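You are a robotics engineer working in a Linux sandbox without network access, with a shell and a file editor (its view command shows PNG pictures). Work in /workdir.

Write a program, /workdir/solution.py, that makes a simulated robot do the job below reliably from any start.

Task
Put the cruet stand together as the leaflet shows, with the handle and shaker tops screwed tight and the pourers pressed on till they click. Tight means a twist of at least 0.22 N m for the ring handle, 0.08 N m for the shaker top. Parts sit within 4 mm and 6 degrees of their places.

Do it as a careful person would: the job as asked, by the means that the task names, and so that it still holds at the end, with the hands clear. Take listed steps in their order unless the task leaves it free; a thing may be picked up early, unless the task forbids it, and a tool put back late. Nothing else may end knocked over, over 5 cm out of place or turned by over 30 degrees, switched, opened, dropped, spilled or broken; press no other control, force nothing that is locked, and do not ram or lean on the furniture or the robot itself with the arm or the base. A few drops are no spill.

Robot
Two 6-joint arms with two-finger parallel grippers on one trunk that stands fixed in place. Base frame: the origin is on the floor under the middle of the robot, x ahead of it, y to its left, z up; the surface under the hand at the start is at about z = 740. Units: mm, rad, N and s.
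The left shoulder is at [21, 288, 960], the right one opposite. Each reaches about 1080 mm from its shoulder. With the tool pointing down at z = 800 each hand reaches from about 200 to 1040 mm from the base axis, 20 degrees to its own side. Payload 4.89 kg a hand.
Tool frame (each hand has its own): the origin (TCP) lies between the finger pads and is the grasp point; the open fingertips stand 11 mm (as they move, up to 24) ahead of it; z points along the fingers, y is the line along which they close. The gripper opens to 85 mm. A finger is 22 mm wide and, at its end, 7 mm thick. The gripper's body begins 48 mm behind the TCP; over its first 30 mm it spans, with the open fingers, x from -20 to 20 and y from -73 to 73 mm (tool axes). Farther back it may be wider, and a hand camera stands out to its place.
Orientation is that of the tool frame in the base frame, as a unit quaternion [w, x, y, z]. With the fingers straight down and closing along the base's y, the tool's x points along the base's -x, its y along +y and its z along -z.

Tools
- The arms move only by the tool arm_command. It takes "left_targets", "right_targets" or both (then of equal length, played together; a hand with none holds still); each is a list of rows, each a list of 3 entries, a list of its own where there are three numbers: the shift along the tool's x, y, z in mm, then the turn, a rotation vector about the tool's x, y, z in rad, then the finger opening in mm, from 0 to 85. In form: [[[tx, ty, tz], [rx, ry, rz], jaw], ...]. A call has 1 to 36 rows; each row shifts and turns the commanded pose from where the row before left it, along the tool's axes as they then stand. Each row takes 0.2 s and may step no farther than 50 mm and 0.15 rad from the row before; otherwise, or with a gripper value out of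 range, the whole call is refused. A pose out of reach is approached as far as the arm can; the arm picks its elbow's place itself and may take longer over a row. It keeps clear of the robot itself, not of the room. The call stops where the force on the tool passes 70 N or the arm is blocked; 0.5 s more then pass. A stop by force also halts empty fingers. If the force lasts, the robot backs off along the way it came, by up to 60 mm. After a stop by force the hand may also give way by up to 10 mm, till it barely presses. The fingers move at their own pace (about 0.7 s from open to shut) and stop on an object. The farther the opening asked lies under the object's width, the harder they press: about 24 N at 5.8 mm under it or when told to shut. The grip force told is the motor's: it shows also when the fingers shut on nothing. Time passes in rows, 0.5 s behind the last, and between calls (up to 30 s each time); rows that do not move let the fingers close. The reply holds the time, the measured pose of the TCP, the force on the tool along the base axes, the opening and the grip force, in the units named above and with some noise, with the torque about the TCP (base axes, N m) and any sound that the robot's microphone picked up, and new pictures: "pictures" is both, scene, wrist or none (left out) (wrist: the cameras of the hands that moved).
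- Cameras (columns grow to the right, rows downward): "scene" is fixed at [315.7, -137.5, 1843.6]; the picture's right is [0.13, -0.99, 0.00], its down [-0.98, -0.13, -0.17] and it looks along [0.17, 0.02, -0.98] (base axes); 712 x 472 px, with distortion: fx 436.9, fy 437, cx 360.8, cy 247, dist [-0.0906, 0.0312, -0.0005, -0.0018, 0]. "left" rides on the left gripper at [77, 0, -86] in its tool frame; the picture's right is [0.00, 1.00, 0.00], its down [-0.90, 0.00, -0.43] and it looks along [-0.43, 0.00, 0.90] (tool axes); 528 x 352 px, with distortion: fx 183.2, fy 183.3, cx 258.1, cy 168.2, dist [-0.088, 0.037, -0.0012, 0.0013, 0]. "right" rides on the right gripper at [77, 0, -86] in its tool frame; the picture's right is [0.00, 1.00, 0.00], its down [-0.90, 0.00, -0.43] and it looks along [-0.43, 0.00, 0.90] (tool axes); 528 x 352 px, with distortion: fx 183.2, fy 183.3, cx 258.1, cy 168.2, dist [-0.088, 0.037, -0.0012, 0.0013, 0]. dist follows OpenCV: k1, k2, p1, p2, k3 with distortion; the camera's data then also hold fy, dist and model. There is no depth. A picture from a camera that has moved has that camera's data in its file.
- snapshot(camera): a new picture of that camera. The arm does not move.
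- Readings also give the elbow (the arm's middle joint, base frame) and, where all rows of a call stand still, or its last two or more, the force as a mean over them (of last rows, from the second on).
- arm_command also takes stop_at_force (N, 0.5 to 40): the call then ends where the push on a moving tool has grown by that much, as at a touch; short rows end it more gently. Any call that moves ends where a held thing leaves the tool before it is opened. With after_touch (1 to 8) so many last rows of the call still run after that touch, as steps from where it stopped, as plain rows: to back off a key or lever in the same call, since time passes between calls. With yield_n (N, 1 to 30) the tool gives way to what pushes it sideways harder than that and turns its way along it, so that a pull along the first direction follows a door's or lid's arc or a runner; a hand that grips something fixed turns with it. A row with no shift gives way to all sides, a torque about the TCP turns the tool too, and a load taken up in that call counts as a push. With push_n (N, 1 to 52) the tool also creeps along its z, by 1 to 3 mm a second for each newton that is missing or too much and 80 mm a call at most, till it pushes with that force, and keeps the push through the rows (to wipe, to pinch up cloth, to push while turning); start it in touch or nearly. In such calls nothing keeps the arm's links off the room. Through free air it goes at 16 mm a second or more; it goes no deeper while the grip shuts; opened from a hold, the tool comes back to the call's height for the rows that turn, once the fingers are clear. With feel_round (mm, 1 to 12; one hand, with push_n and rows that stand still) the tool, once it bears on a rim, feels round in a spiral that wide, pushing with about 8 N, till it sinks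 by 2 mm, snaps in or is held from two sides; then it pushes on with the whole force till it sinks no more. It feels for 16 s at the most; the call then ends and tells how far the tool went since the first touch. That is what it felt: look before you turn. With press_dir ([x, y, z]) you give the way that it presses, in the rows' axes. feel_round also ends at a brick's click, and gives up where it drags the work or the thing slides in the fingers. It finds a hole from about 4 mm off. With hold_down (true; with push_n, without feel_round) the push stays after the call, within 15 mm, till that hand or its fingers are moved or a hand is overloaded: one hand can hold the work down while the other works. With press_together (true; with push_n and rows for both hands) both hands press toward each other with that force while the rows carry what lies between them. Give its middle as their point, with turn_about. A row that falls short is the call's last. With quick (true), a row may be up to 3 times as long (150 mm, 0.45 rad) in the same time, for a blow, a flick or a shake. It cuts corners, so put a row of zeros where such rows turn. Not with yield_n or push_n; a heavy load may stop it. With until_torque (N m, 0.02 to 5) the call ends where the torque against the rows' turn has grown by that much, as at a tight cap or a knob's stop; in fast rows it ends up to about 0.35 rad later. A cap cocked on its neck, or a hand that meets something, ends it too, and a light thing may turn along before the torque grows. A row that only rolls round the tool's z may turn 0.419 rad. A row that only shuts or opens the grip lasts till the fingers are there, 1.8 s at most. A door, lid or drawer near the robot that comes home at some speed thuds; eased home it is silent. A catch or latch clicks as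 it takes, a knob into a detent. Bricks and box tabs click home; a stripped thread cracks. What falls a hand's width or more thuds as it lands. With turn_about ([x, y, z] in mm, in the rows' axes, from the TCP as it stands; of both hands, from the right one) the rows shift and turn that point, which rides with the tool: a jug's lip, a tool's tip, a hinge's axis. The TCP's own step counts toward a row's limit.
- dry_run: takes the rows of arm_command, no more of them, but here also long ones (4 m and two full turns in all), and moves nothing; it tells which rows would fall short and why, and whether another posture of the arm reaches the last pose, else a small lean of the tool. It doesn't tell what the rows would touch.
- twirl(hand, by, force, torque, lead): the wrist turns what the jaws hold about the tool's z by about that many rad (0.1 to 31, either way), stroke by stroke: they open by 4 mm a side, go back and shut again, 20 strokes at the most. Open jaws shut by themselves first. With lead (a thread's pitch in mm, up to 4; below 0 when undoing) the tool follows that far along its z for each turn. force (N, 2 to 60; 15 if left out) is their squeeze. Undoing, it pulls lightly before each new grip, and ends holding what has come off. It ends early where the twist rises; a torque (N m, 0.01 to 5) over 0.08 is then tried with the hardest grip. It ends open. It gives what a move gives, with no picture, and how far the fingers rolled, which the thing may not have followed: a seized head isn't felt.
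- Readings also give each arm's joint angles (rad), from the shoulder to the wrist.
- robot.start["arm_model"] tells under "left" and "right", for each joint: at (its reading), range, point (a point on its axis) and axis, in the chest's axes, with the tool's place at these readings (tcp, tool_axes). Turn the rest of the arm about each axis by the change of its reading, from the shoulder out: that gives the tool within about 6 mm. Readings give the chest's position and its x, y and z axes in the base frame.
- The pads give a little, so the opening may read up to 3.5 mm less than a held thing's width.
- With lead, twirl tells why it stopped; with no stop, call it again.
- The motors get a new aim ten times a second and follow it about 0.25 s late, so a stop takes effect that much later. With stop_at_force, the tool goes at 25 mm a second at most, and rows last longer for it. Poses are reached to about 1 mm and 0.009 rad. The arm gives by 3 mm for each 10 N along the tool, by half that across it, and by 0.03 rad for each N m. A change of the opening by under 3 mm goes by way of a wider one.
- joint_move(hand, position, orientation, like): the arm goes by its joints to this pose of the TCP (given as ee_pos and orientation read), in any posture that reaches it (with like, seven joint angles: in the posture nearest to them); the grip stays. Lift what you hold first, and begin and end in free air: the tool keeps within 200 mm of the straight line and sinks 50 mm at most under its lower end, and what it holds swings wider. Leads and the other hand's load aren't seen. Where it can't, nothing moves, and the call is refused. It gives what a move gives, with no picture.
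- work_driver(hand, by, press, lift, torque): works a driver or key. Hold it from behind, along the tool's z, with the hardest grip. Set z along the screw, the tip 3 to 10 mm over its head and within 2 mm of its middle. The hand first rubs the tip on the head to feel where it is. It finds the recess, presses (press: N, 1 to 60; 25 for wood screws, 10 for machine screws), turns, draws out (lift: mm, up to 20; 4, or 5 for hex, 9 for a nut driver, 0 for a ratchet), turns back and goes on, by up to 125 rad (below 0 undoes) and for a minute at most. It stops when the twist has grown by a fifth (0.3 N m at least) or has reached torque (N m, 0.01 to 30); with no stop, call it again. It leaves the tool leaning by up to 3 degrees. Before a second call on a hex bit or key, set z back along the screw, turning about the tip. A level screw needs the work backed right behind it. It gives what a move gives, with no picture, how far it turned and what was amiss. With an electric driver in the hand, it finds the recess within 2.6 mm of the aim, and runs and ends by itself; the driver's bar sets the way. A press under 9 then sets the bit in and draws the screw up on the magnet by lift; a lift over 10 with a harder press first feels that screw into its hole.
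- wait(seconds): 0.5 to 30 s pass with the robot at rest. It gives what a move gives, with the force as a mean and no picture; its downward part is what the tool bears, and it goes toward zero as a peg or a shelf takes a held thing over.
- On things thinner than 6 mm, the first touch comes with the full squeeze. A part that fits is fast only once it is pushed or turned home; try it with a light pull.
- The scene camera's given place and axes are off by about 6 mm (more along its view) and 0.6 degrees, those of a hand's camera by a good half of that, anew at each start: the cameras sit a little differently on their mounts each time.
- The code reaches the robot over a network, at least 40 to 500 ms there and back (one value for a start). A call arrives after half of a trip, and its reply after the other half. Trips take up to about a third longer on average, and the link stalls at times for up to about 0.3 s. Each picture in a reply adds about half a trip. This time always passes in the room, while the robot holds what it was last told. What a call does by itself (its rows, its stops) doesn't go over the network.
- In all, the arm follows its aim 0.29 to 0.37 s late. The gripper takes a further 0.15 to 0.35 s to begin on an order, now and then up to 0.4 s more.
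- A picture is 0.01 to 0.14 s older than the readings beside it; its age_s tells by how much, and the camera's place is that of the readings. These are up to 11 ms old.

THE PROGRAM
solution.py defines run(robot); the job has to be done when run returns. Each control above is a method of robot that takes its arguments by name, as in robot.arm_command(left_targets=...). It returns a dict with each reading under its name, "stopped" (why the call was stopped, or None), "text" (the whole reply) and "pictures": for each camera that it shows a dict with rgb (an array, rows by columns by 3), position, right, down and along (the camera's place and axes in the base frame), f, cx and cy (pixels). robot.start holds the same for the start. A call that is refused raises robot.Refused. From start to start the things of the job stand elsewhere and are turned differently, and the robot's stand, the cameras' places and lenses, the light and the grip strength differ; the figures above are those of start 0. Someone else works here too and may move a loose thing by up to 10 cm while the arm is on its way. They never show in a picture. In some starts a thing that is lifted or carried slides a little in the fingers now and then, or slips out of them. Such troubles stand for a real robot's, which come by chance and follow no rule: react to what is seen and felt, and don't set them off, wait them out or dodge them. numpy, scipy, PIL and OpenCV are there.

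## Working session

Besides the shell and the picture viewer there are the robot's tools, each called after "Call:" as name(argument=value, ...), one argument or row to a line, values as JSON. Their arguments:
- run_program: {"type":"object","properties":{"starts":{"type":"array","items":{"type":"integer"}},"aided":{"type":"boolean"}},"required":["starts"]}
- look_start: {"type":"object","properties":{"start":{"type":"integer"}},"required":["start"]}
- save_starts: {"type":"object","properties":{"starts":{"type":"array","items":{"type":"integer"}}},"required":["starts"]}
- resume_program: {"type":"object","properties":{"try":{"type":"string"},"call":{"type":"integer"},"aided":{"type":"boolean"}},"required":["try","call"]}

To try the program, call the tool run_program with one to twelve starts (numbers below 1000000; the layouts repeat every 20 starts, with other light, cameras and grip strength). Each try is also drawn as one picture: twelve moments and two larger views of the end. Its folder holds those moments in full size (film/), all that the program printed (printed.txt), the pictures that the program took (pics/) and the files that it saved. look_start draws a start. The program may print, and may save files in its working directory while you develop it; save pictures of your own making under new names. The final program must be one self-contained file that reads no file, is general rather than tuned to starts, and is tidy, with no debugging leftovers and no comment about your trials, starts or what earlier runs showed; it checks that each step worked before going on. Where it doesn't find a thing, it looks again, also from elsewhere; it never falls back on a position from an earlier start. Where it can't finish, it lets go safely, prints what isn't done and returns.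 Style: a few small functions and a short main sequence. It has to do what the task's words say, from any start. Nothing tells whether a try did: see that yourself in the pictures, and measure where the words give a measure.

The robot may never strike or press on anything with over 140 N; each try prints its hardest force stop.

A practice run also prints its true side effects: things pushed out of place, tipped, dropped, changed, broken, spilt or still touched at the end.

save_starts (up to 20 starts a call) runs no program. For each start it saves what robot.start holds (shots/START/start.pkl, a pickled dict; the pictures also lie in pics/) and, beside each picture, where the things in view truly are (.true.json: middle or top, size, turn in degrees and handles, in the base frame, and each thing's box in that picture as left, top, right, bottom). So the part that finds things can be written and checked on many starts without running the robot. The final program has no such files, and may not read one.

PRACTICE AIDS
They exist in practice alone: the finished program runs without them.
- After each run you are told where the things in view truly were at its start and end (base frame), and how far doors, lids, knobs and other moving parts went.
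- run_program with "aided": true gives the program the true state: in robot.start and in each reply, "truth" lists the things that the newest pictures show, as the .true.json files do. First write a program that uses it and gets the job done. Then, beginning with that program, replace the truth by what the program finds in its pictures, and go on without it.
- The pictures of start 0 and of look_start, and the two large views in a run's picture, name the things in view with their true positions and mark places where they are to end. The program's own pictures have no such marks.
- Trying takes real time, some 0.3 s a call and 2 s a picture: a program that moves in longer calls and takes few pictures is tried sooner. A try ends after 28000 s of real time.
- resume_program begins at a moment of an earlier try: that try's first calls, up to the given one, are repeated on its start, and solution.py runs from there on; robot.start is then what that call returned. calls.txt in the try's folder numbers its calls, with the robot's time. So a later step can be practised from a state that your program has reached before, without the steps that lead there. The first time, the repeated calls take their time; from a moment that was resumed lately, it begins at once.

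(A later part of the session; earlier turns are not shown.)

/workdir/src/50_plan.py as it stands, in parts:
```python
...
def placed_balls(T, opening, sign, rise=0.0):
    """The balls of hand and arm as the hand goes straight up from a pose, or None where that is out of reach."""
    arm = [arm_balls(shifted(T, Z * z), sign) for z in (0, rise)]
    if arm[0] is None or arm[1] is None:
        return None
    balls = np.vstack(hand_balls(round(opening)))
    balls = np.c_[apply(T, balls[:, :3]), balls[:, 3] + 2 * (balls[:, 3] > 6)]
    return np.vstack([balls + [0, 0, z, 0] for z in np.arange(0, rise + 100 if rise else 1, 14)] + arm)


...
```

```bash
cd /workdir; sed -i 's/np.arange(0, rise + 100 if rise else 1, 14)/np.arange(0, rise + 60 if rise else 1, 14)/' src/50_plan.py; cat src/*.py > solution.py; python3 -m py_compile solution.py; cmp solution.py tmp/solution_041.py && echo same; grep -c "^def run" solution.py
```

```text
same
1
```

Call:
run_program(
  starts=[503,507,510,514,506,502,500,501,504,509,516,517],
)

```text
start 503: the program ran to its end; ended at 1658 s after 673 calls; force stops 0; side effects: none; picture: runs/041_start503/film.png
truly, at the start (base frame, mm): marble cruet base middle [426.0, 184.0, 816.0], turned 165.0 degrees; ring gallery middle [562.0, 600.0, 752.0], turned -52.0 degrees; wooden stem middle [694.0, 390.0, 791.0], turned -88.0 degrees; cork coaster middle [577.0, 347.0, 752.0], turned -109.0 degrees; green oil cruet middle [687.0, 211.0, 791.0], turned -66.0 degrees; cork coaster middle [440.0, 388.0, 750.0], turned 82.0 degrees; red vinegar cruet middle [642.0, -162.0, 800.0], turned -90.0 degrees; white salt shaker middle [546.0, -162.0, 784.0], turned 101.0 degrees; black pepper shaker middle [589.0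, -248.0, 775.0], turned -90.0 degrees; yellow mustard pot middle [739.0, -38.0, 776.0], turned -97.0 degrees; blue pot liner middle [672.0, 291.0, 772.0], turned -151.0 degrees; yellow pot lid middle [663.0, -65.0, 763.0], turned 58.0 degrees; ring handle middle [740.0, 285.0, 768.0], turned 155.0 degrees; green pourer middle [888.0, -41.0, 760.0], turned 11.0 degrees; red pourer middle [672.0, 85.0, 760.0], turned -116.0 degrees; shaker top middle [403.0, -58.0, 747.0], turned -137.0 degrees
truly, at the end (base frame, mm): marble cruet base middle [426.0, 183.0, 816.0], turned 165.0 degrees; ring gallery middle [427.0, 186.0, 793.0], turned 165.0 degrees; wooden stem middle [419.0, 160.0, 840.0], turned -119.0 degrees; cork coaster middle [469.0, 147.0, 764.0], turned 56.0 degrees; green oil cruet middle [470.0, 146.0, 820.0], turned -142.0 degrees; cork coaster middle [369.0, 174.0, 764.0], turned 66.0 degrees; red vinegar cruet middle [369.0, 174.0, 820.0], turned 120.0 degrees; white salt shaker middle [496.0, 193.0, 795.0], turned -114.0 degrees; black pepper shaker middle [370.0, 226.0, 795.0], turned -71.0 degrees; yellow mustard pot middle [433.0, 212.0, 787.0], turned -127.0 degrees; yellow pot lid middle [434.0, 213.0, 835.0], turned 148.0 degrees; ring handle middle [419.0, 160.0, 911.0], turned 164.0 degrees; green pourer middle [470.0, 146.0, 881.0], turned 116.0 degrees; red pourer middle [369.0, 174.0, 881.0], turned -41.0 degrees; shaker top middle [496.0, 193.0, 830.0], turned -24.0 degrees; shaker top middle [370.0, 226.0, 830.0], turned 75.0 degrees
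Standing the left coaster on a free spot.
The left coaster is in place.
Standing the right coaster on a free spot.
The right coaster is in place.
The gallery is in place.
The stem is in place.
The ring handle is in place.
The pot is in place.
The liner is in place.
The lid is in place.
The salt shaker is in place.
The pepper shaker is in place.
The salt top has slid in the fingers.
The salt top is in place.
The pepper top is in place.
The green cruet is in place.
The red cruet is in place.
The green pourer is in place.
The red pourer is in place.

start 507: the program ran to its end; ended at 1582 s after 615 calls; force stops 0; side effects: none; picture: runs/041_start507/film.png
truly, at the start (base frame, mm): marble cruet base middle [568.0, 91.0, 816.0], turned -88.0 degrees; ring gallery middle [672.0, 493.0, 753.0], turned 150.0 degrees; wooden stem middle [727.0, 285.0, 791.0], turned -89.0 degrees; cork coaster middle [424.0, 119.0, 744.0], turned 65.0 degrees; green oil cruet middle [723.0, -149.0, 800.0], turned 159.0 degrees; cork coaster middle [533.0, 266.0, 753.0], turned -146.0 degrees; red vinegar cruet middle [561.0, -72.0, 800.0], turned -56.0 degrees; white salt shaker middle [399.0, -116.0, 775.0], turned -152.0 degrees; black pepper shaker middle [593.0, -350.0, 775.0], turned 33.0 degrees; yellow mustard pot middle [643.0, -74.0, 776.0], turned 46.0 degrees; blue pot liner middle [701.0, -350.0, 772.0], turned 39.0 degrees; yellow pot lid middle [637.0, -150.0, 763.0], turned 169.0 degrees; ring handle middle [423.0, 247.0, 768.0], turned 51.0 degrees; green pourer middle [428.0, -180.0, 760.0], turned 124.0 degrees; red pourer middle [482.0, -241.0, 769.0], turned 103.0 degrees; shaker top middle [833.0, -162.0, 747.0], turned 151.0 degrees
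truly, at the end (base frame, mm): marble cruet base middle [569.0, 91.0, 816.0], turned -88.0 degrees; ring gallery middle [567.0, 90.0, 793.0], turned -88.0 degrees; wooden stem middle [594.0, 91.0, 840.0], turned -117.0 degrees; cork coaster middle [595.0, 39.0, 764.0], turned 38.0 degrees; green oil cruet middle [591.0, 144.0, 820.0], turned 41.0 degrees; cork coaster middle [591.0, 144.0, 764.0], turned -174.0 degrees; red vinegar cruet middle [595.0, 40.0, 820.0], turned -114.0 degrees; white salt shaker middle [541.0, 155.0, 795.0], turned -81.0 degrees; black pepper shaker middle [545.0, 22.0, 795.0], turned 130.0 degrees; yellow mustard pot middle [538.0, 89.0, 787.0], turned 33.0 degrees; blue pot liner middle [539.0, 89.0, 797.0], turned 71.0 degrees; yellow pot lid middle [539.0, 88.0, 835.0], turned -159.0 degrees; ring handle middle [593.0, 92.0, 911.0], turned -87.0 degrees; green pourer middle [591.0, 144.0, 881.0], turned -144.0 degrees; red pourer middle [595.0, 40.0, 881.0], turned 165.0 degrees; shaker top middle [541.0, 155.0, 830.0], turned 81.0 degrees
The left coaster is in place.
The right coaster is in place.
Trouble: the left hand was stopped: stopped in row 8 (left hand): the held thing left the tool; the commanded pose is now the measured one.
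The gallery is in place.
The stem is in place.
The ring handle is in place.
The pot is in place.
The liner is in place.
The lid is in place.
The salt shaker is in place.
The pepper shaker is in place.
The salt top is in place.
The pepper top is in place.
The green cruet is in place.
The red cruet is in place.
The green pourer is in place.
The red pourer is in place.

start 510: the program ran to its end; ended at 1755 s after 675 calls; force stops 0; side effects: none; picture: runs/041_start510/film.png
truly, at the start (base frame, mm): marble cruet base middle [736.0, 150.0, 816.0], turned -90.0 degrees; ring gallery middle [784.0, 448.0, 754.0], turned -21.0 degrees; wooden stem middle [865.0, 340.0, 791.0], turned -87.0 degrees; cork coaster middle [853.0, 282.0, 749.0], turned 61.0 degrees; green oil cruet middle [555.0, -46.0, 791.0], turned -97.0 degrees; cork coaster middle [610.0, 393.0, 751.0], turned 115.0 degrees; red vinegar cruet middle [885.0, -11.0, 800.0], turned -166.0 degrees; white salt shaker middle [541.0, -176.0, 775.0], turned -65.0 degrees; black pepper shaker middle [755.0, -72.0, 784.0], turned -178.0 degrees; yellow mustard pot middle [929.0, -126.0, 771.0], turned 177.0 degrees; blue pot liner middle [642.0, -311.0, 772.0], turned -146.0 degrees; yellow pot lid middle [864.0, 77.0, 754.0], turned 36.0 degrees; ring handle middle [851.0, 170.0, 768.0], turned 118.0 degrees; green pourer middle [572.0, 181.0, 760.0], turned -150.0 degrees; red pourer middle [635.0, 212.0, 760.0], turned 179.0 degrees; shaker top middle [626.0, -247.0, 747.0], turned 77.0 degrees
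truly, at the end (base frame, mm): marble cruet base middle [736.0, 150.0, 816.0], turned -90.0 degrees; ring gallery middle [734.0, 149.0, 793.0], turned -90.0 degrees; wooden stem middle [760.0, 150.0, 840.0], turned -87.0 degrees; cork coaster middle [760.0, 98.0, 764.0], turned 93.0 degrees; green oil cruet middle [760.0, 200.0, 820.0], turned -98.0 degrees; cork coaster middle [760.0, 202.0, 764.0], turned 70.0 degrees; red vinegar cruet middle [760.0, 98.0, 820.0], turned -61.0 degrees; white salt shaker middle [709.0, 216.0, 795.0], turned 61.0 degrees; black pepper shaker middle [711.0, 84.0, 795.0], turned 111.0 degrees; yellow mustard pot middle [706.0, 150.0, 787.0], turned -138.0 degrees; blue pot liner middle [707.0, 150.0, 797.0], turned -116.0 degrees; yellow pot lid middle [707.0, 150.0, 835.0], turned 132.0 degrees; ring handle middle [761.0, 150.0, 911.0], turned 89.0 degrees; green pourer middle [760.0, 200.0, 881.0], turned 135.0 degrees; red pourer middle [760.0, 98.0, 881.0], turned 135.0 degrees; shaker top middle [709.0, 216.0, 830.0], turned 19.0 degrees
Standing the left coaster on a free spot.
The left coaster is in place.
Standing the right coaster on a free spot.
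The right coaster is in place.
The gallery is in place.
The stem is in place.
The ring handle is in place.
Standing the pot on a free spot.
The pot is in place.
The liner is in place.
The lid is in place.
The salt shaker is in place.
The pepper shaker is in place.
The salt top is in place.
Standing the pepper top on a free spot.
The pepper top is in place.
The green cruet is in place.
The red cruet is in place.
The green pourer is in place.
The red pourer is in place.

start 514: the program ran to its end; ended at 1576 s after 636 calls; force stops 0; side effects: none; picture: runs/041_start514/film.png
truly, at the start (base frame, mm): marble cruet base middle [647.0, 191.0, 816.0], turned -92.0 degrees; ring gallery middle [588.0, 521.0, 754.0], turned 148.0 degrees; wooden stem middle [737.0, 377.0, 791.0], turned -88.0 degrees; cork coaster middle [481.0, 276.0, 744.0], turned -39.0 degrees; green oil cruet middle [450.0, -31.0, 791.0], turned 72.0 degrees; cork coaster middle [788.0, 468.0, 750.0], turned 131.0 degrees; red vinegar cruet middle [713.0, -236.0, 791.0], turned 139.0 degrees; white salt shaker middle [620.0, -114.0, 784.0], turned -23.0 degrees; black pepper shaker middle [762.0, 231.0, 775.0], turned 120.0 degrees; yellow mustard pot middle [781.0, -82.0, 776.0], turned 23.0 degrees; blue pot liner middle [926.0, -86.0, 772.0], turned 101.0 degrees; yellow pot lid middle [438.0, 64.0, 754.0], turned -174.0 degrees; ring handle middle [757.0, 320.0, 768.0], turned 39.0 degrees; green pourer middle [703.0, -194.0, 750.0], turned -149.0 degrees; red pourer middle [548.0, 151.0, 760.0], turned -163.0 degrees; shaker top middle [754.0, 123.0, 747.0], turned -2.0 degrees
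truly, at the end (base frame, mm): marble cruet base middle [647.0, 191.0, 816.0], turned -92.0 degrees; ring gallery middle [645.0, 191.0, 793.0], turned -92.0 degrees; wooden stem middle [672.0, 191.0, 840.0], turned -106.0 degrees; cork coaster middle [674.0, 242.0, 764.0], turned -86.0 degrees; green oil cruet middle [675.0, 242.0, 820.0], turned 146.0 degrees; cork coaster middle [670.0, 137.0, 764.0], turned 54.0 degrees; red vinegar cruet middle [670.0, 137.0, 820.0], turned 167.0 degrees; white salt shaker middle [622.0, 258.0, 795.0], turned 87.0 degrees; black pepper shaker middle [619.0, 126.0, 795.0], turned 100.0 degrees; yellow mustard pot middle [618.0, 191.0, 787.0], turned 50.0 degrees; blue pot liner middle [618.0, 191.0, 797.0], turned 114.0 degrees; yellow pot lid middle [619.0, 191.0, 835.0], turned -116.0 degrees; ring handle middle [672.0, 190.0, 911.0], turned -92.0 degrees; green pourer middle [675.0, 242.0, 881.0], turned -121.0 degrees; red pourer middle [670.0, 137.0, 881.0], turned 120.0 degrees; shaker top middle [622.0, 258.0, 830.0], turned -151.0 degrees
The left coaster is in place.
Standing the right coaster on a free spot.
The right coaster is in place.
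The gallery is in place.
The stem is in place.
The ring handle is in place.
The pot is in place.
The liner is in place.
The lid is in place.
The salt shaker is in place.
The pepper shaker is in place.
The salt top is in place.
The pepper top is in place.
The green cruet is in place.
The red cruet has slid in the fingers.
The red cruet is in place.
Standing the green pourer on a free spot.
The green pourer is in place.
The red pourer is in place.

start 506: the program ran to its end; ended at 1550 s after 619 calls; force stops 0; side effects: none; picture: runs/041_start506/film.png
truly, at the start (base frame, mm): marble cruet base middle [738.0, 90.0, 816.0], turned -178.0 degrees; ring gallery middle [751.0, 386.0, 754.0], turned -88.0 degrees; wooden stem middle [824.0, 211.0, 791.0], turned -93.0 degrees; cork coaster middle [550.0, 24.0, 744.0], turned 176.0 degrees; green oil cruet middle [963.0, -218.0, 791.0], turned 146.0 degrees; cork coaster middle [557.0, 125.0, 744.0], turned 163.0 degrees; red vinegar cruet middle [453.0, -213.0, 791.0], turned -165.0 degrees; white salt shaker middle [727.0, -137.0, 784.0], turned 54.0 degrees; black pepper shaker middle [667.0, -277.0, 784.0], turned -102.0 degrees; yellow mustard pot middle [801.0, -162.0, 776.0], turned -23.0 degrees; blue pot liner middle [459.0, -47.0, 772.0], turned -76.0 degrees; yellow pot lid middle [681.0, -31.0, 754.0], turned 106.0 degrees; ring handle middle [462.0, 148.0, 768.0], turned 121.0 degrees; green pourer middle [742.0, -34.0, 760.0], turned -113.0 degrees; red pourer middle [642.0, -172.0, 769.0], turned 77.0 degrees; shaker top middle [476.0, -303.0, 747.0], turned -149.0 degrees
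truly, at the end (base frame, mm): marble cruet base middle [738.0, 90.0, 816.0], turned -178.0 degrees; ring gallery middle [738.0, 92.0, 793.0], turned -178.0 degrees; wooden stem middle [740.0, 66.0, 840.0], turned -105.0 degrees; cork coaster middle [792.0, 69.0, 764.0], turned 178.0 degrees; green oil cruet middle [792.0, 67.0, 820.0], turned -106.0 degrees; cork coaster middle [688.0, 63.0, 764.0], turned 135.0 degrees; red vinegar cruet middle [687.0, 62.0, 820.0], turned 18.0 degrees; white salt shaker middle [803.0, 118.0, 795.0], turned 121.0 degrees; black pepper shaker middle [671.0, 114.0, 795.0], turned -56.0 degrees; yellow mustard pot middle [738.0, 120.0, 787.0], turned -35.0 degrees; yellow pot lid middle [739.0, 120.0, 835.0], turned 93.0 degrees; ring handle middle [739.0, 66.0, 911.0], turned -178.0 degrees; green pourer middle [792.0, 66.0, 881.0], turned -141.0 degrees; red pourer middle [687.0, 62.0, 881.0], turned 79.0 degrees; shaker top middle [671.0, 114.0, 830.0], turned 122.0 degrees; shaker top middle [803.0, 118.0, 830.0], turned 51.0 degrees
The left coaster is in place.
The right coaster is in place.
The gallery is in place.
The stem is in place.
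The ring handle is in place.
The pot is in place.
The liner is in place.
The lid is in place.
The salt shaker is in place.
The pepper shaker is in place.
The salt top is in place.
The pepper top is in place.
The green cruet is in place.
The red cruet is in place.
The green pourer is in place.
The red pourer is in place.

start 502: the program ran to its end; ended at 1570 s after 635 calls; force stops 0; side effects: none; picture: runs/041_start502/film.png
truly, at the start (base frame, mm): marble cruet base middle [586.0, 50.0, 816.0], turned -90.0 degrees; ring gallery middle [576.0, 423.0, 753.0], turned -141.0 degrees; wooden stem middle [722.0, 214.0, 791.0], turned -91.0 degrees; cork coaster middle [420.0, 54.0, 744.0], turned 128.0 degrees; green oil cruet middle [539.0, -303.0, 800.0], turned 3.0 degrees; cork coaster middle [636.0, 228.0, 753.0], turned -102.0 degrees; red vinegar cruet middle [644.0, -234.0, 800.0], turned -180.0 degrees; white salt shaker middle [723.0, -65.0, 778.0], turned 156.0 degrees; black pepper shaker middle [387.0, -127.0, 775.0], turned -85.0 degrees; yellow mustard pot middle [374.0, -37.0, 767.0], turned -155.0 degrees; blue pot liner middle [712.0, -23.0, 772.0], turned -175.0 degrees; yellow pot lid middle [737.0, 69.0, 754.0], turned -29.0 degrees; ring handle middle [403.0, 214.0, 768.0], turned 36.0 degrees; green pourer middle [428.0, -266.0, 760.0], turned -133.0 degrees; red pourer middle [561.0, -162.0, 769.0], turned 95.0 degrees; shaker top middle [888.0, -279.0, 747.0], turned -34.0 degrees
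truly, at the end (base frame, mm): marble cruet base middle [586.0, 50.0, 816.0], turned -90.0 degrees; ring gallery middle [584.0, 50.0, 793.0], turned -90.0 degrees; wooden stem middle [611.0, 49.0, 840.0], turned -107.0 degrees; cork coaster middle [611.0, -2.0, 764.0], turned 129.0 degrees; green oil cruet middle [611.0, 102.0, 820.0], turned -162.0 degrees; cork coaster middle [610.0, 102.0, 764.0], turned -147.0 degrees; red vinegar cruet middle [611.0, -2.0, 820.0], turned 135.0 degrees; white salt shaker middle [560.0, 115.0, 795.0], turned 139.0 degrees; black pepper shaker middle [561.0, -15.0, 795.0], turned -111.0 degrees; yellow mustard pot middle [557.0, 51.0, 787.0], turned -126.0 degrees; blue pot liner middle [557.0, 51.0, 797.0], turned -177.0 degrees; yellow pot lid middle [557.0, 51.0, 835.0], turned -28.0 degrees; ring handle middle [611.0, 50.0, 911.0], turned -88.0 degrees; green pourer middle [611.0, 102.0, 881.0], turned -43.0 degrees; red pourer middle [611.0, -2.0, 881.0], turned 170.0 degrees; shaker top middle [560.0, 115.0, 830.0], turned 173.0 degrees
The left coaster is in place.
The right coaster is in place.
The gallery is in place.
The stem is in place.
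The ring handle is in place.
The pot is in place.
Standing the salt shaker on a free spot.
The liner is not where it was seen; looking for it.
The liner is in place.
The lid is in place.
The salt shaker is in place.
The pepper shaker is in place.
The salt top is in place.
The pepper top is in place.
The green cruet is in place.
The red cruet is in place.
The green pourer is in place.
The red pourer is in place.

start 500: the program ran to its end; ended at 1614 s after 629 calls; force stops 0; side effects: none; picture: runs/041_start500/film.png
truly, at the start (base frame, mm): marble cruet base middle [609.0, -6.0, 816.0], turned -90.0 degrees; ring gallery middle [603.0, 288.0, 754.0], turned 177.0 degrees; wooden stem middle [771.0, 168.0, 791.0], turned -90.0 degrees; cork coaster middle [483.0, 10.0, 744.0], turned 8.0 degrees; green oil cruet middle [891.0, -266.0, 791.0], turned -26.0 degrees; cork coaster middle [492.0, 157.0, 744.0], turned 7.0 degrees; red vinegar cruet middle [577.0, -169.0, 800.0], turned -162.0 degrees; white salt shaker middle [848.0, -380.0, 775.0], turned -67.0 degrees; black pepper shaker middle [748.0, -89.0, 757.0], turned -179.0 degrees; yellow mustard pot middle [430.0, -390.0, 767.0], turned -39.0 degrees; blue pot liner middle [473.0, -143.0, 772.0], turned -89.0 degrees; yellow pot lid middle [679.0, -156.0, 763.0], turned -118.0 degrees; ring handle middle [780.0, -23.0, 768.0], turned 148.0 degrees; green pourer middle [710.0, -76.0, 760.0], turned -115.0 degrees; red pourer middle [566.0, -408.0, 760.0], turned 43.0 degrees; shaker top middle [531.0, -249.0, 756.0], turned -18.0 degrees
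truly, at the end (base frame, mm): marble cruet base middle [609.0, -6.0, 816.0], turned -90.0 degrees; ring gallery middle [607.0, -6.0, 793.0], turned -90.0 degrees; wooden stem middle [633.0, -6.0, 840.0], turned -105.0 degrees; cork coaster middle [633.0, -58.0, 764.0], turned -22.0 degrees; green oil cruet middle [634.0, 45.0, 820.0], turned -102.0 degrees; cork coaster middle [634.0, 46.0, 764.0], turned -38.0 degrees; red vinegar cruet middle [633.0, -58.0, 820.0], turned 108.0 degrees; white salt shaker middle [582.0, 60.0, 795.0], turned 35.0 degrees; black pepper shaker middle [583.0, -71.0, 795.0], turned 25.0 degrees; yellow mustard pot middle [579.0, -5.0, 787.0], turned 82.0 degrees; blue pot liner middle [578.0, -4.0, 797.0], turned -75.0 degrees; yellow pot lid middle [578.0, -5.0, 835.0], turned 1.0 degrees; ring handle middle [634.0, -6.0, 911.0], turned 88.0 degrees; green pourer middle [634.0, 45.0, 881.0], turned -55.0 degrees; red pourer middle [633.0, -58.0, 881.0], turned -167.0 degrees; shaker top middle [582.0, 60.0, 830.0], turned -170.0 degrees
The left coaster is in place.
The right coaster is in place.
The gallery is in place.
The stem is in place.
The ring handle is in place.
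The pot is in place.
The liner is in place.
The lid is in place.
The salt shaker is in place.
Standing the pepper shaker on a free spot.
The pepper shaker is in place.
The salt top is in place.
The pepper top is in place.
The green cruet is in place.
The red cruet is in place.
The green pourer is in place.
The red pourer is in place.

start 501: the program ran to its end; ended at 1569 s after 599 calls; force stops 0; side effects: none; picture: runs/041_start501/film.png
truly, at the start (base frame, mm): marble cruet base middle [657.0, 113.0, 816.0], turned 167.0 degrees; ring gallery middle [576.0, 485.0, 754.0], turned 84.0 degrees; wooden stem middle [733.0, 298.0, 791.0], turned -87.0 degrees; cork coaster middle [559.0, 278.0, 753.0], turned -85.0 degrees; green oil cruet middle [393.0, -184.0, 791.0], turned 108.0 degrees; cork coaster middle [342.0, 170.0, 744.0], turned 105.0 degrees; red vinegar cruet middle [626.0, -24.0, 800.0], turned -116.0 degrees; white salt shaker middle [669.0, -107.0, 784.0], turned 44.0 degrees; black pepper shaker middle [368.0, -55.0, 775.0], turned 124.0 degrees; yellow mustard pot middle [585.0, -133.0, 776.0], turned -71.0 degrees; blue pot liner middle [447.0, 132.0, 772.0], turned 101.0 degrees; yellow pot lid middle [704.0, -271.0, 759.0], turned 39.0 degrees; ring handle middle [504.0, 190.0, 768.0], turned 167.0 degrees; green pourer middle [862.0, -184.0, 760.0], turned 16.0 degrees; red pourer middle [722.0, -118.0, 769.0], turned -161.0 degrees; shaker top middle [451.0, 63.0, 747.0], turned 64.0 degrees
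truly, at the end (base frame, mm): marble cruet base middle [657.0, 113.0, 816.0], turned 167.0 degrees; ring gallery middle [657.0, 115.0, 793.0], turned 168.0 degrees; wooden stem middle [651.0, 89.0, 840.0], turned -115.0 degrees; cork coaster middle [703.0, 78.0, 764.0], turned -127.0 degrees; green oil cruet middle [702.0, 77.0, 820.0], turned 65.0 degrees; cork coaster middle [600.0, 101.0, 764.0], turned 62.0 degrees; red vinegar cruet middle [601.0, 101.0, 820.0], turned -99.0 degrees; white salt shaker middle [728.0, 125.0, 795.0], turned 148.0 degrees; black pepper shaker middle [597.0, 153.0, 795.0], turned -137.0 degrees; yellow mustard pot middle [664.0, 141.0, 787.0], turned -98.0 degrees; blue pot liner middle [663.0, 141.0, 797.0], turned 58.0 degrees; yellow pot lid middle [664.0, 140.0, 835.0], turned 161.0 degrees; ring handle middle [651.0, 89.0, 911.0], turned 166.0 degrees; green pourer middle [702.0, 77.0, 881.0], turned -42.0 degrees; red pourer middle [601.0, 101.0, 881.0], turned 171.0 degrees; shaker top middle [728.0, 125.0, 830.0], turned -74.0 degrees
The left coaster is in place.
The right coaster is in place.
The gallery is in place.
The stem is in place.
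The ring handle is in place.
The pot is in place.
The liner is in place.
Standing the lid on a free spot.
The lid is in place.
The salt shaker is in place.
The pepper shaker is in place.
The salt top is in place.
The pepper top is in place.
The green cruet is in place.
The red cruet is in place.
The green pourer is in place.
The red pourer is in place.

start 504: the program ran to its end; ended at 1679 s after 641 calls; force stops 0; side effects: none; picture: runs/041_start504/film.png
truly, at the start (base frame, mm): marble cruet base middle [625.0, 5.0, 816.0], turned -95.0 degrees; ring gallery middle [532.0, 315.0, 754.0], turned 165.0 degrees; wooden stem middle [732.0, 189.0, 791.0], turned -84.0 degrees; cork coaster middle [756.0, 33.0, 744.0], turned 82.0 degrees; green oil cruet middle [831.0, -452.0, 791.0], turned 140.0 degrees; cork coaster middle [684.0, 376.0, 753.0], turned -176.0 degrees; red vinegar cruet middle [879.0, -318.0, 763.0], turned 94.0 degrees; white salt shaker middle [444.0, -108.0, 775.0], turned -134.0 degrees; black pepper shaker middle [413.0, -266.0, 775.0], turned -117.0 degrees; yellow mustard pot middle [767.0, -76.0, 767.0], turned 130.0 degrees; blue pot liner middle [665.0, -353.0, 781.0], turned 137.0 degrees; yellow pot lid middle [502.0, -428.0, 754.0], turned 166.0 degrees; ring handle middle [416.0, 76.0, 768.0], turned 22.0 degrees; green pourer middle [554.0, -197.0, 769.0], turned 42.0 degrees; red pourer middle [774.0, -211.0, 769.0], turned -105.0 degrees; shaker top middle [360.0, -128.0, 747.0], turned 165.0 degrees
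truly, at the end (base frame, mm): marble cruet base middle [625.0, 5.0, 816.0], turned -95.0 degrees; ring gallery middle [623.0, 4.0, 793.0], turned -94.0 degrees; wooden stem middle [649.0, 3.0, 840.0], turned -103.0 degrees; cork coaster middle [645.0, -49.0, 764.0], turned 33.0 degrees; green oil cruet middle [654.0, 55.0, 820.0], turned 60.0 degrees; red vinegar cruet middle [645.0, -49.0, 820.0], turned -122.0 degrees; white salt shaker middle [604.0, 72.0, 795.0], turned -82.0 degrees; black pepper shaker middle [594.0, -59.0, 795.0], turned 18.0 degrees; yellow mustard pot middle [596.0, 8.0, 787.0], turned 110.0 degrees; blue pot liner middle [597.0, 8.0, 797.0], turned 162.0 degrees; yellow pot lid middle [596.0, 8.0, 835.0], turned -18.0 degrees; ring handle middle [650.0, 3.0, 911.0], turned -94.0 degrees; green pourer middle [654.0, 55.0, 881.0], turned 113.0 degrees; red pourer middle [645.0, -49.0, 881.0], turned -46.0 degrees; shaker top middle [594.0, -59.0, 830.0], turned 112.0 degrees; shaker top middle [604.0, 72.0, 830.0], turned -179.0 degrees
The left coaster is in place.
The right coaster is in place.
The gallery is in place.
The stem is in place.
The ring handle is in place.
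The pot is in place.
The liner is in place.
The lid is in place.
The salt shaker is in place.
The pepper shaker is in place.
The salt top is in place.
The pepper top is in place.
The green cruet is in place.
Laying the red cruet on a free spot.
Standing the red cruet on a free spot.
The red cruet is in place.
The green pourer is in place.
The red pourer is in place.

start 509: the program ran to its end; ended at 705 s after 238 calls; force stops 0; side effects: none; picture: runs/041_start509/film.png
truly, at the start (base frame, mm): marble cruet base middle [504.0, -5.0, 816.0], turned -86.0 degrees; ring gallery middle [534.0, 401.0, 754.0], turned 35.0 degrees; wooden stem middle [723.0, 223.0, 791.0], turned -88.0 degrees; cork coaster middle [381.0, 190.0, 744.0], turned -30.0 degrees; green oil cruet middle [705.0, -140.0, 800.0], turned 103.0 degrees; cork coaster middle [689.0, -25.0, 744.0], turned 37.0 degrees; red vinegar cruet middle [827.0, -277.0, 764.0], turned 88.0 degrees; white salt shaker middle [708.0, -406.0, 775.0], turned 8.0 degrees; black pepper shaker middle [438.0, -221.0, 775.0], turned 59.0 degrees; yellow mustard pot middle [633.0, -239.0, 776.0], turned 101.0 degrees; blue pot liner middle [426.0, -159.0, 756.0], turned -91.0 degrees; yellow pot lid middle [393.0, -325.0, 754.0], turned 174.0 degrees; ring handle middle [679.0, 105.0, 768.0], turned -55.0 degrees; green pourer middle [527.0, -248.0, 769.0], turned -157.0 degrees; red pourer middle [578.0, -331.0, 769.0], turned -33.0 degrees; shaker top middle [554.0, -424.0, 747.0], turned 113.0 degrees
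truly, at the end (base frame, mm): marble cruet base middle [500.0, -4.0, 816.0], turned -84.0 degrees; ring gallery middle [534.0, 401.0, 754.0], turned 35.0 degrees; wooden stem middle [723.0, 223.0, 791.0], turned -88.0 degrees; cork coaster middle [519.0, 49.0, 764.0], turned -49.0 degrees; green oil cruet middle [705.0, -140.0, 800.0], turned 103.0 degrees; cork coaster middle [689.0, -25.0, 744.0], turned 37.0 degrees; red vinegar cruet middle [827.0, -277.0, 764.0], turned 88.0 degrees; white salt shaker middle [708.0, -406.0, 775.0], turned 8.0 degrees; black pepper shaker middle [438.0, -221.0, 775.0], turned 59.0 degrees; yellow mustard pot middle [633.0, -239.0, 776.0], turned 101.0 degrees; blue pot liner middle [426.0, -159.0, 756.0], turned -91.0 degrees; yellow pot lid middle [393.0, -325.0, 754.0], turned 174.0 degrees; ring handle middle [679.0, 105.0, 768.0], turned -55.0 degrees; green pourer middle [527.0, -248.0, 769.0], turned -157.0 degrees; red pourer middle [578.0, -331.0, 769.0], turned -33.0 degrees; shaker top middle [554.0, -424.0, 747.0], turned 113.0 degrees
Trouble: the left hand was stopped: stopped in row 2 (left hand): the held thing left the tool; the commanded pose is now the measured one.
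Trouble: the left coaster is not to be found.
Trouble: the left coaster is not to be found.
Trouble: the left coaster is not to be found.
Trouble: the left coaster is not to be found.
Giving up: the left coaster is not to be found. Not done: left coaster, right coaster, gallery, stem, ring handle, pot, liner, lid, salt shaker, pepper shaker, salt top, pepper top, green cruet, red cruet, green pourer, red pourer

start 516: the program ran to its end; ended at 1709 s after 639 calls; force stops 0; side effects: none; picture: runs/041_start516/film.png
truly, at the start (base frame, mm): marble cruet base middle [617.0, 146.0, 816.0], turned -91.0 degrees; ring gallery middle [558.0, 572.0, 752.0], turned -134.0 degrees; wooden stem middle [732.0, 399.0, 791.0], turned -75.0 degrees; cork coaster middle [484.0, 164.0, 744.0], turned 133.0 degrees; green oil cruet middle [680.0, -116.0, 800.0], turned -130.0 degrees; cork coaster middle [558.0, 365.0, 753.0], turned 149.0 degrees; red vinegar cruet middle [764.0, -2.0, 800.0], turned 29.0 degrees; white salt shaker middle [430.0, -44.0, 775.0], turned -175.0 degrees; black pepper shaker middle [486.0, -101.0, 775.0], turned -73.0 degrees; yellow mustard pot middle [732.0, 98.0, 767.0], turned 43.0 degrees; blue pot liner middle [762.0, 210.0, 772.0], turned -86.0 degrees; yellow pot lid middle [557.0, -106.0, 763.0], turned 81.0 degrees; ring handle middle [479.0, 253.0, 768.0], turned 119.0 degrees; green pourer middle [976.0, -103.0, 760.0], turned -100.0 degrees; red pourer middle [490.0, 65.0, 760.0], turned -171.0 degrees; shaker top middle [865.0, -286.0, 747.0], turned 105.0 degrees
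truly, at the end (base frame, mm): marble cruet base middle [616.0, 146.0, 816.0], turned -90.0 degrees; ring gallery middle [615.0, 146.0, 793.0], turned -90.0 degrees; wooden stem middle [642.0, 146.0, 840.0], turned -91.0 degrees; cork coaster middle [641.0, 94.0, 764.0], turned 103.0 degrees; green oil cruet middle [641.0, 197.0, 820.0], turned -100.0 degrees; cork coaster middle [641.0, 198.0, 764.0], turned 104.0 degrees; red vinegar cruet middle [641.0, 94.0, 820.0], turned 104.0 degrees; white salt shaker middle [590.0, 212.0, 795.0], turned 136.0 degrees; black pepper shaker middle [590.0, 82.0, 795.0], turned -71.0 degrees; yellow mustard pot middle [587.0, 146.0, 787.0], turned 28.0 degrees; blue pot liner middle [588.0, 146.0, 797.0], turned -71.0 degrees; yellow pot lid middle [588.0, 147.0, 835.0], turned -39.0 degrees; ring handle middle [641.0, 146.0, 911.0], turned 89.0 degrees; green pourer middle [641.0, 197.0, 881.0], turned -160.0 degrees; red pourer middle [641.0, 94.0, 881.0], turned 129.0 degrees; shaker top middle [590.0, 212.0, 830.0], turned -36.0 degrees
The left coaster is in place.
The right coaster is in place.
The gallery is in place.
The stem is in place.
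The ring handle is in place.
The pot is in place.
The liner is in place.
The lid is in place.
The salt shaker is in place.
The pepper shaker is in place.
The salt top is in place.
Standing the pepper top on a free spot.
The pepper top is in place.
The green cruet is in place.
The red cruet is in place.
The green pourer is in place.
The red pourer is in place.

start 517: the program ran to its end; ended at 1676 s after 682 calls; force stops 0; side effects: none; picture: runs/041_start517/film.png
truly, at the start (base frame, mm): marble cruet base middle [643.0, -2.0, 816.0], turned -101.0 degrees; ring gallery middle [775.0, 317.0, 754.0], turned 175.0 degrees; wooden stem middle [766.0, 170.0, 791.0], turned -90.0 degrees; cork coaster middle [697.0, 165.0, 753.0], turned -123.0 degrees; green oil cruet middle [756.0, -430.0, 791.0], turned 7.0 degrees; cork coaster middle [781.0, 56.0, 744.0], turned 25.0 degrees; red vinegar cruet middle [883.0, -242.0, 763.0], turned 111.0 degrees; white salt shaker middle [594.0, -470.0, 775.0], turned -81.0 degrees; black pepper shaker middle [508.0, -78.0, 775.0], turned -72.0 degrees; yellow mustard pot middle [890.0, -286.0, 767.0], turned 162.0 degrees; blue pot liner middle [789.0, -18.0, 772.0], turned 32.0 degrees; yellow pot lid middle [625.0, -244.0, 763.0], turned -20.0 degrees; ring handle middle [569.0, 261.0, 777.0], turned 92.0 degrees; green pourer middle [408.0, -68.0, 760.0], turned -153.0 degrees; red pourer middle [473.0, -382.0, 760.0], turned -38.0 degrees; shaker top middle [791.0, -78.0, 747.0], turned -77.0 degrees
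truly, at the end (base frame, mm): marble cruet base middle [644.0, -1.0, 816.0], turned -101.0 degrees; ring gallery middle [642.0, 0.0, 793.0], turned -102.0 degrees; wooden stem middle [668.0, -6.0, 840.0], turned -115.0 degrees; cork coaster middle [679.0, 44.0, 764.0], turned -179.0 degrees; green oil cruet middle [678.0, 45.0, 820.0], turned -109.0 degrees; cork coaster middle [657.0, -58.0, 764.0], turned -1.0 degrees; red vinegar cruet middle [659.0, -57.0, 820.0], turned -151.0 degrees; white salt shaker middle [632.0, 69.0, 795.0], turned 5.0 degrees; black pepper shaker middle [606.0, -60.0, 795.0], turned 33.0 degrees; yellow mustard pot middle [616.0, 5.0, 787.0], turned -104.0 degrees; blue pot liner middle [616.0, 5.0, 797.0], turned 20.0 degrees; yellow pot lid middle [615.0, 5.0, 835.0], turned 119.0 degrees; ring handle middle [668.0, -6.0, 911.0], turned 76.0 degrees; green pourer middle [678.0, 45.0, 881.0], turned 150.0 degrees; red pourer middle [659.0, -57.0, 881.0], turned 56.0 degrees; shaker top middle [632.0, 69.0, 830.0], turned 99.0 degrees
The left coaster is in place.
The right coaster is in place.
The gallery is in place.
The stem is in place.
The ring handle is in place.
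The pot is in place.
The liner is in place.
The lid is in place.
The salt shaker is in place.
The pepper shaker is in place.
The salt top is in place.
The pepper top is in place.
The green cruet is in place.
Laying the red cruet on a free spot.
Standing the red cruet on a free spot.
The red cruet is in place.
The green pourer is in place.
The red pourer is in place.
```

```bash
cd /workdir; ls runs/041_start509 runs/041_start509/pics | grep -v json | tr '\n' ' '; echo; sed -n 36,75p runs/041_start509/calls.txt | tr '\n' ';'; cat dev/offline.py; cat src/45_find.py
```

```text
runs/041_start509: calls.txt film film.png pics printed.txt solution.py  runs/041_start509/pics: 000_left.png 000_right.png 000_scene.png 005_left.png 007_left.png 010_left.png 012_left.png 015_left.png 017_left.png 020_left.png 022_left.png 025_left.png 031_right.png 034_right.png 036_right.png 039_right.png 041_right.png 044_right.png 046_right.png 049_right.png 052_right.png 058_left.png 061_left.png 064_left.png 068_left.png 076_left.png 080_left.png 099_left.png 102_left.png 104_left.png 107_left.png 110_left.png 112_left.png 114_left.png 117_left.png 119_left.png 123_right.png 125_right.png 127_right.png 130_right.png 132_right.png 134_right.png 137_right.png 139_right.png 141_right.png 148_left.png 150_left.png 153_left.png 155_left.png 157_left.png 160_left.png 162_left.png 164_left.png 166_left.png 170_right.png 172_right.png 174_right.png 176_right.png 179_right.png 181_right.png 183_right.png 186_right.png 188_right.png 194_left.png 197_left.png 199_left.png 201_left.png 204_left.png 206_left.png 208_left.png 210_left.png 212_left.png 216_right.png 218_right.png 220_right.png 222_right.png 224_right.png 227_right.png 229_right.png 231_right.png 233_right.png 240_left.png 242_left.png 244_left.png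 246_left.png 249_left.png 251_left.png 253_left.png 255_left.png 257_left.png 260_right.png 263_right.png 265_right.png 267_right.png 269_right.png 271_right.png 273_right.png 276_right.png 278_right.png 
36 66.9 s arm_command;37 70.7 s arm_command;38 71.8 s arm_command;39 74.3 s arm_command;40 75.3 s arm_command;41 77.6 s arm_command;42 106.8 s arm_command;43 112.9 s arm_command;44 114.0 s arm_command;45 120.4 s arm_command;46 121.5 s arm_command;47 127.7 s arm_command;48 128.8 s arm_command;49 130.6 s arm_command;50 135.7 s arm_command;51 136.8 s arm_command;52 138.1 s arm_command;53 140.5 s arm_command;54 141.6 s arm_command;55 143.9 s arm_command;56 145.4 s arm_command;57 149.1 s arm_command;58 150.2 s arm_command;59 152.8 s arm_command;60 153.9 s arm_command;61 155.0 s arm_command;62 157.1 s arm_command;63 158.2 s arm_command;64 159.2 s arm_command;65 161.2 s arm_command;66 162.9 s arm_command;67 180.4 s arm_command;68 182.0 s arm_command;69 199.5 s arm_command;70 201.2 s arm_command;71 210.1 s arm_command;72 211.2 s arm_command;73 212.8 s arm_command;74 214.5 s arm_command;75 220.3 s arm_command;exec(open('/workdir/dev/tools.py').read())
from PIL import Image
def rawpic(run,n):
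    f=glob.glob(f'/workdir/runs/{run}/pics/{n:03d}_*.png')[0]; j=json.load(open(f[:-3]+'json')); j['rgb']=np.array(Image.open(f).convert('RGB')); return j,f[:-4].split('_')[-1]
def picnums(run): return sorted({int(os.path.basename(f).split('_')[0]) for f in glob.glob(f'/workdir/runs/{run}/pics/*.png')}-{0})
class Off:
    def __init__(s,run):
        s.run=run; start=pickle.load(open(f'/workdir/shots/{run.split("start")[1]}/start.pkl','rb'))
        s.room=room=Room(type('F',(),dict(start=start))()); s.given={h.side:h.mount for h in room.hands}; s.hand={h.side:h for h in room.hands}
        ns=picnums(run)[:18]; V=[];P=[]
        for h,part in zip(room.hands,(ns[:9],ns[9:])):
            h.mount,pts=calibrate([s.view(n) for n in part],h.mount); h.gain=colour_gain([s.view(n) for n in part]); V+=[s.view(n) for n in part]; P.append(pts)
        room.walls=[Thing("trunk", TRUNK, T=np.eye(4))]; room.map_out(V,np.vstack(P)); s.V=V
    def view(s,n,opening=85):
        j,side=rawpic(s.run,n); h=s.hand[side]
        R=Rotation.from_matrix(np.c_[j['right'],j['down'],j['along']]).as_matrix()
        return View(j,pose(j['position'],R)@inverse(s.given[side]),opening,h.mount,h.gain)


# -------------------------------------------------------------------------------------- finding things

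def nearest_views(views, point, count):
    useful = [view for view in views if view.shows(point[None])[0] and 110 < length(view.eye - point) < 650]
    return sorted(useful, key=lambda view: length(view.eye - point))[:count]


def rests(shape, fallen):
    """Turns in which a shape may be at rest: standing, or else leaning or lying."""
    if fallen:
        return [turn(Z * heading) @ turn(X * lean * DEG) for lean in shape.falls
                for heading in np.linspace(0, 2 * np.pi, 8 if lean < 45 else 18 if lean < 180 else 1, endpoint=False)]
    return [turn(Z * heading * DEG) for heading in shape.headings]


def likely_spots(thing, views, fields, grid, allowed, heights, radius):
    """The places where a thing's colour and edges that belong to nothing else come together, best first."""
    def mean(value):
        return allowed * sum(floor_map(views, grid + Z * z, value) for z in heights)

    size = max(radius / 3, 6) / length(grid[1, 0] - grid[0, 0])
    hope = blur(mean(lambda view, pixels: likeness(read(view.tint, pixels), thing.colour)), size)
    if thing.shape not in (BOARD, BASE):
        edges = mean(lambda view, pixels: length(read(fields[view], pixels)) * (0.2 + 0.8 * read(view.plain, pixels)))
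        hope *= blur(edges, 1.5 * size) ** 2
    peaks = (hope == cv2.dilate(hope, np.ones((7, 7)))) & allowed & (hope > 0)
    return grid[peaks][np.argsort(-hope[peaks])]


def scan(shape, turns, spot, views, fields, radius):
    """Tries a shape in each turn at many places round a spot; gives the best score and pose of each turn."""
    step = np.clip(radius / 14.5, 2.5, 6)
    soft = [blur(fields[view], step / 2.2) for view in views]
    shifts = np.vstack([floor_grid((-7 * step,) * 2, (7.1 * step,) * 2, step, z).reshape(-1, 3)
                        for z in ((0, MAT) if step < 4 else (MAT / 2,))])
    for axes in turns:
        T = pose([*(spot - axes @ shape.middle)[:2], spot[2] - (shape.points @ axes[2]).min()], axes)
        score = np.zeros(len(shifts))
        for view, field in zip(views, soft):
            points, across = seen_edges(shape, T, view, most=80)
            score += view.edge_match(field, points, across, shifts[:, None]).sum(1) / (len(points) + 8)
        yield score.max() / max(len(views), 2.5), shifted(T, shifts[score.argmax()])


def merit(thing, T, views, others, fields=None):
    """About one where the views show a thing's edges and colour at a pose, and how many edges they can show."""
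    edge, tints = [], [np.zeros((1, 3))]
    for view in views:
        points, across = seen_edges(thing.shape, T, view, others)
        edge += list(view.edge_match(view.field if fields is None else fields[view], points, across))
        tints.append(read(view.tint, view.project(points - across * 2.5 * view.pixel_size(points)[:, None])))
    count, tints = len(edge) + 10, np.vstack(tints)
    match = min(1.0, likeness(tints, thing.colour).sum() / count / 0.35) ** 0.5 * telltale(tints, thing.colour)
    return sum(edge) / count / thing.shape.sharpness * match, len(edge)


def flipped(shape, T):
    return T @ pose(shape.middle, turn(X * np.pi)) @ pose(-shape.middle)


def hollowness(shape, T, views):
    """Above zero where near views show an inner edge and a dark inside at the mouth of a cup."""
    t = np.arange(36) * np.pi / 18
    mouth, ring = apply(T, Z * shape.height), np.c_[np.cos(t), np.sin(t), 0 * t] @ T[:3, :3].T
    lip, total = mouth + (shape.girth - 3.3) * ring, 0.0
    for view in views:
        facing = unit(view.eye - mouth) @ T[:3, 2]
        if facing > 0.4 and view.shows(mouth[None])[0] and view.pixel_size(mouth) < 1.4:
            rim, inside = (np.median(read(view.tint, view.project(mouth + radius * ring))[:, 2])
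                           for radius in (shape.girth - 2, shape.girth / 2.5))
            total += view.edge_match(view.field, lip, ring).mean() - 0.6 * facing + 0.2 * (rim - inside - 0.38)
    return total


def right_way_round(thing, T, views, others):
    """A fitted pose, or the same end for end where the views speak for that."""
    def support(T):
        worth, count = merit(thing, T, views, others)
        if shape is TOP:
            return hollowness(TOP, flipped(TOP, T), views) if on_side else worth * (1 - 0.08 * T[2, 2])
        if shape in (POT, LINER):
            return hollowness(shape, T, views)
        return (worth - (0.5 if shape is SHAKER else 0.75)) * count

    shape, on_side = thing.shape, abs(T[2, 2]) < 0.5
    close = all(view.pixel_size(T[:3, 3]) < 1.4 for view in views)
    if shape in (POT, LINER, SHAKER) or shape is TOP and close or lean_of(T) > 1 and shape not in (STEM, TOP):
        return max(T, fit(shape, flipped(shape, T), views, others), key=support)
    return T


def explain(fields, things):
    """Takes the edges of these things out of the views' edge fields, and notes where the leaflet's print is."""
    for view in fields:
        keep = np.ones_like(view.open)
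        for thing in things:
            if thing.colour is None:
                view.cover(view.plain, thing.points)
            else:
                for pixel in np.int32(np.rint(view.project(seen_edges(thing.shape, thing.T, view)[0]))):
                    cv2.circle(keep, pixel, 2, 0, -1)
        fields[view] = fields[view] * keep[..., None]


def laid_flat(shape, T, boards):
    """The pose in which a flat thing lies, with its middle as low as the table and the boards let it."""
    T = upright(T, shape.middle)
    middle, feet = apply(T, shape.middle), apply(T, shape.points[shape.points[:, 2] < 0.1]) * (X + Y)
    ground = TABLE + MAT * (clearance(boards, feet + Z * (TABLE + MAT / 2)) < 0)
    slope_x, slope_y, z = linprog(Z, -(feet - middle * (X + Y) + Z), -ground, bounds=(None, None)).x
    return pose([*middle[:2], z + shape.middle[2]], turn([slope_y, -slope_x, 0]) @ T[:3, :3]) @ pose(-shape.middle)


def could_rest(points, others):
    """Whether a thing with these points neither floats nor sticks in the table or in another thing."""
    low, gaps = points[:, 2].min() - TABLE, clearance(others, points, 10.0)
    return low > -8 and (low < MAT + 8 or gaps.min() < 5) and np.mean(gaps < -2) < 0.05


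def search(thing, views, others, fields, area, level=TABLE):
    """The best merit and pose for a thing that rests at about a level within an area."""
    shape, grid, best = thing.shape, floor_grid(*area, 5, level), (0.0, None)
    solid = [other for other in others if other.shape is not BOARD or shape is BOARD]
    allowed = clearance(solid, grid + 12 * Z, 10.0) > 0
    if level > TABLE:
        allowed &= clearance(solid, grid, 30.0) < 30
    for fallen in (False, True)[:1 + bool(shape.falls)]:
        turns, tried, radius = rests(shape, fallen), [], shape.reach if fallen else shape.girth
        heights = [12] if fallen or shape.girth > 50 else np.arange(10, shape.height + 5, 25)
        spots = likely_spots(thing, views, fields, grid, allowed, heights, radius)[:3 + 60 // (len(turns) + 2)]
        for spot in spots:
            found = scan(shape, turns, spot, nearest_views(views, spot + 15 * Z, 4), fields, radius)
            tried += sorted(found, key=lambda pair: -pair[0])[:3]
        last = [thing.T] * (thing.T is not None and not fallen)
        for T in last + [T for _, T in sorted(tried, key=lambda pair: -pair[0])[:5]]:
            near = nearest_views(views, apply(T, shape.middle), 5)
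            T = fit(shape, T, near, others, (6, 6, 4, 0.15, 0.15, 0.1), (3, 2, 2, 1.3, 1)) if near else T
            middle = apply(T, shape.middle)
            if (np.clip(middle[:2], *area) == middle[:2]).all() and could_rest(apply(T, shape.points), solid):
                worth = merit(thing, T, near, others, fields)[0] * (1 - 0.08 * min(lean_of(T), 2))
                worth *= 0.75 ** sum(length(middle - place) < 25 for place in thing.refuted)
                best = max(best, (worth, T), key=lambda pair: pair[0])
            if best[0] > 0.85:
                return best
    return best
```

View /workdir/runs/041_start509/film.png

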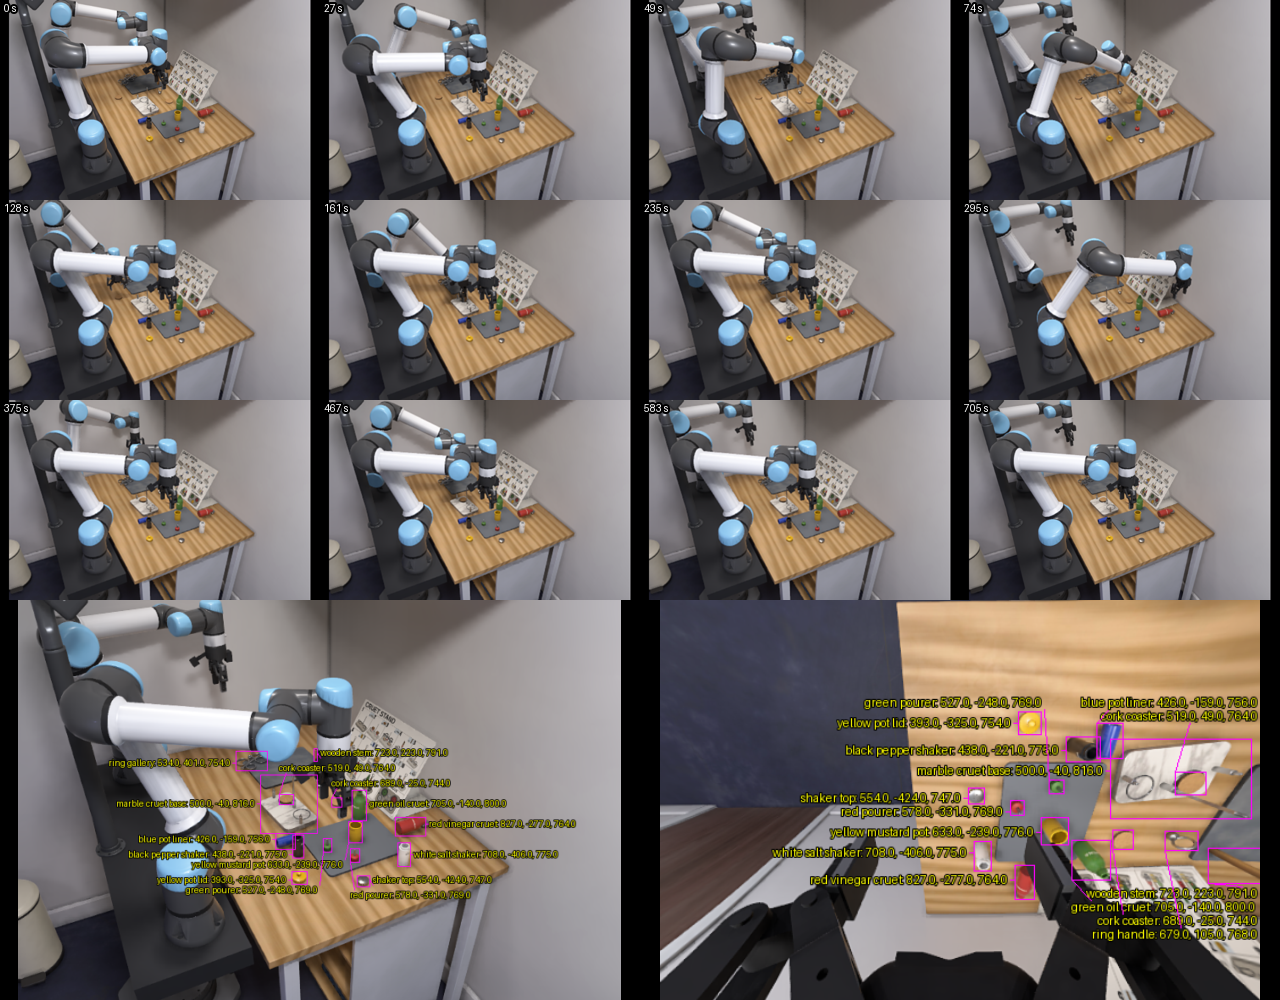

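Call:
save_starts(
  starts=[509],
)

```text
shots/509: start.pkl, pics/000_scene.true.json, pics/000_right.true.json, pics/000_left.true.json
```

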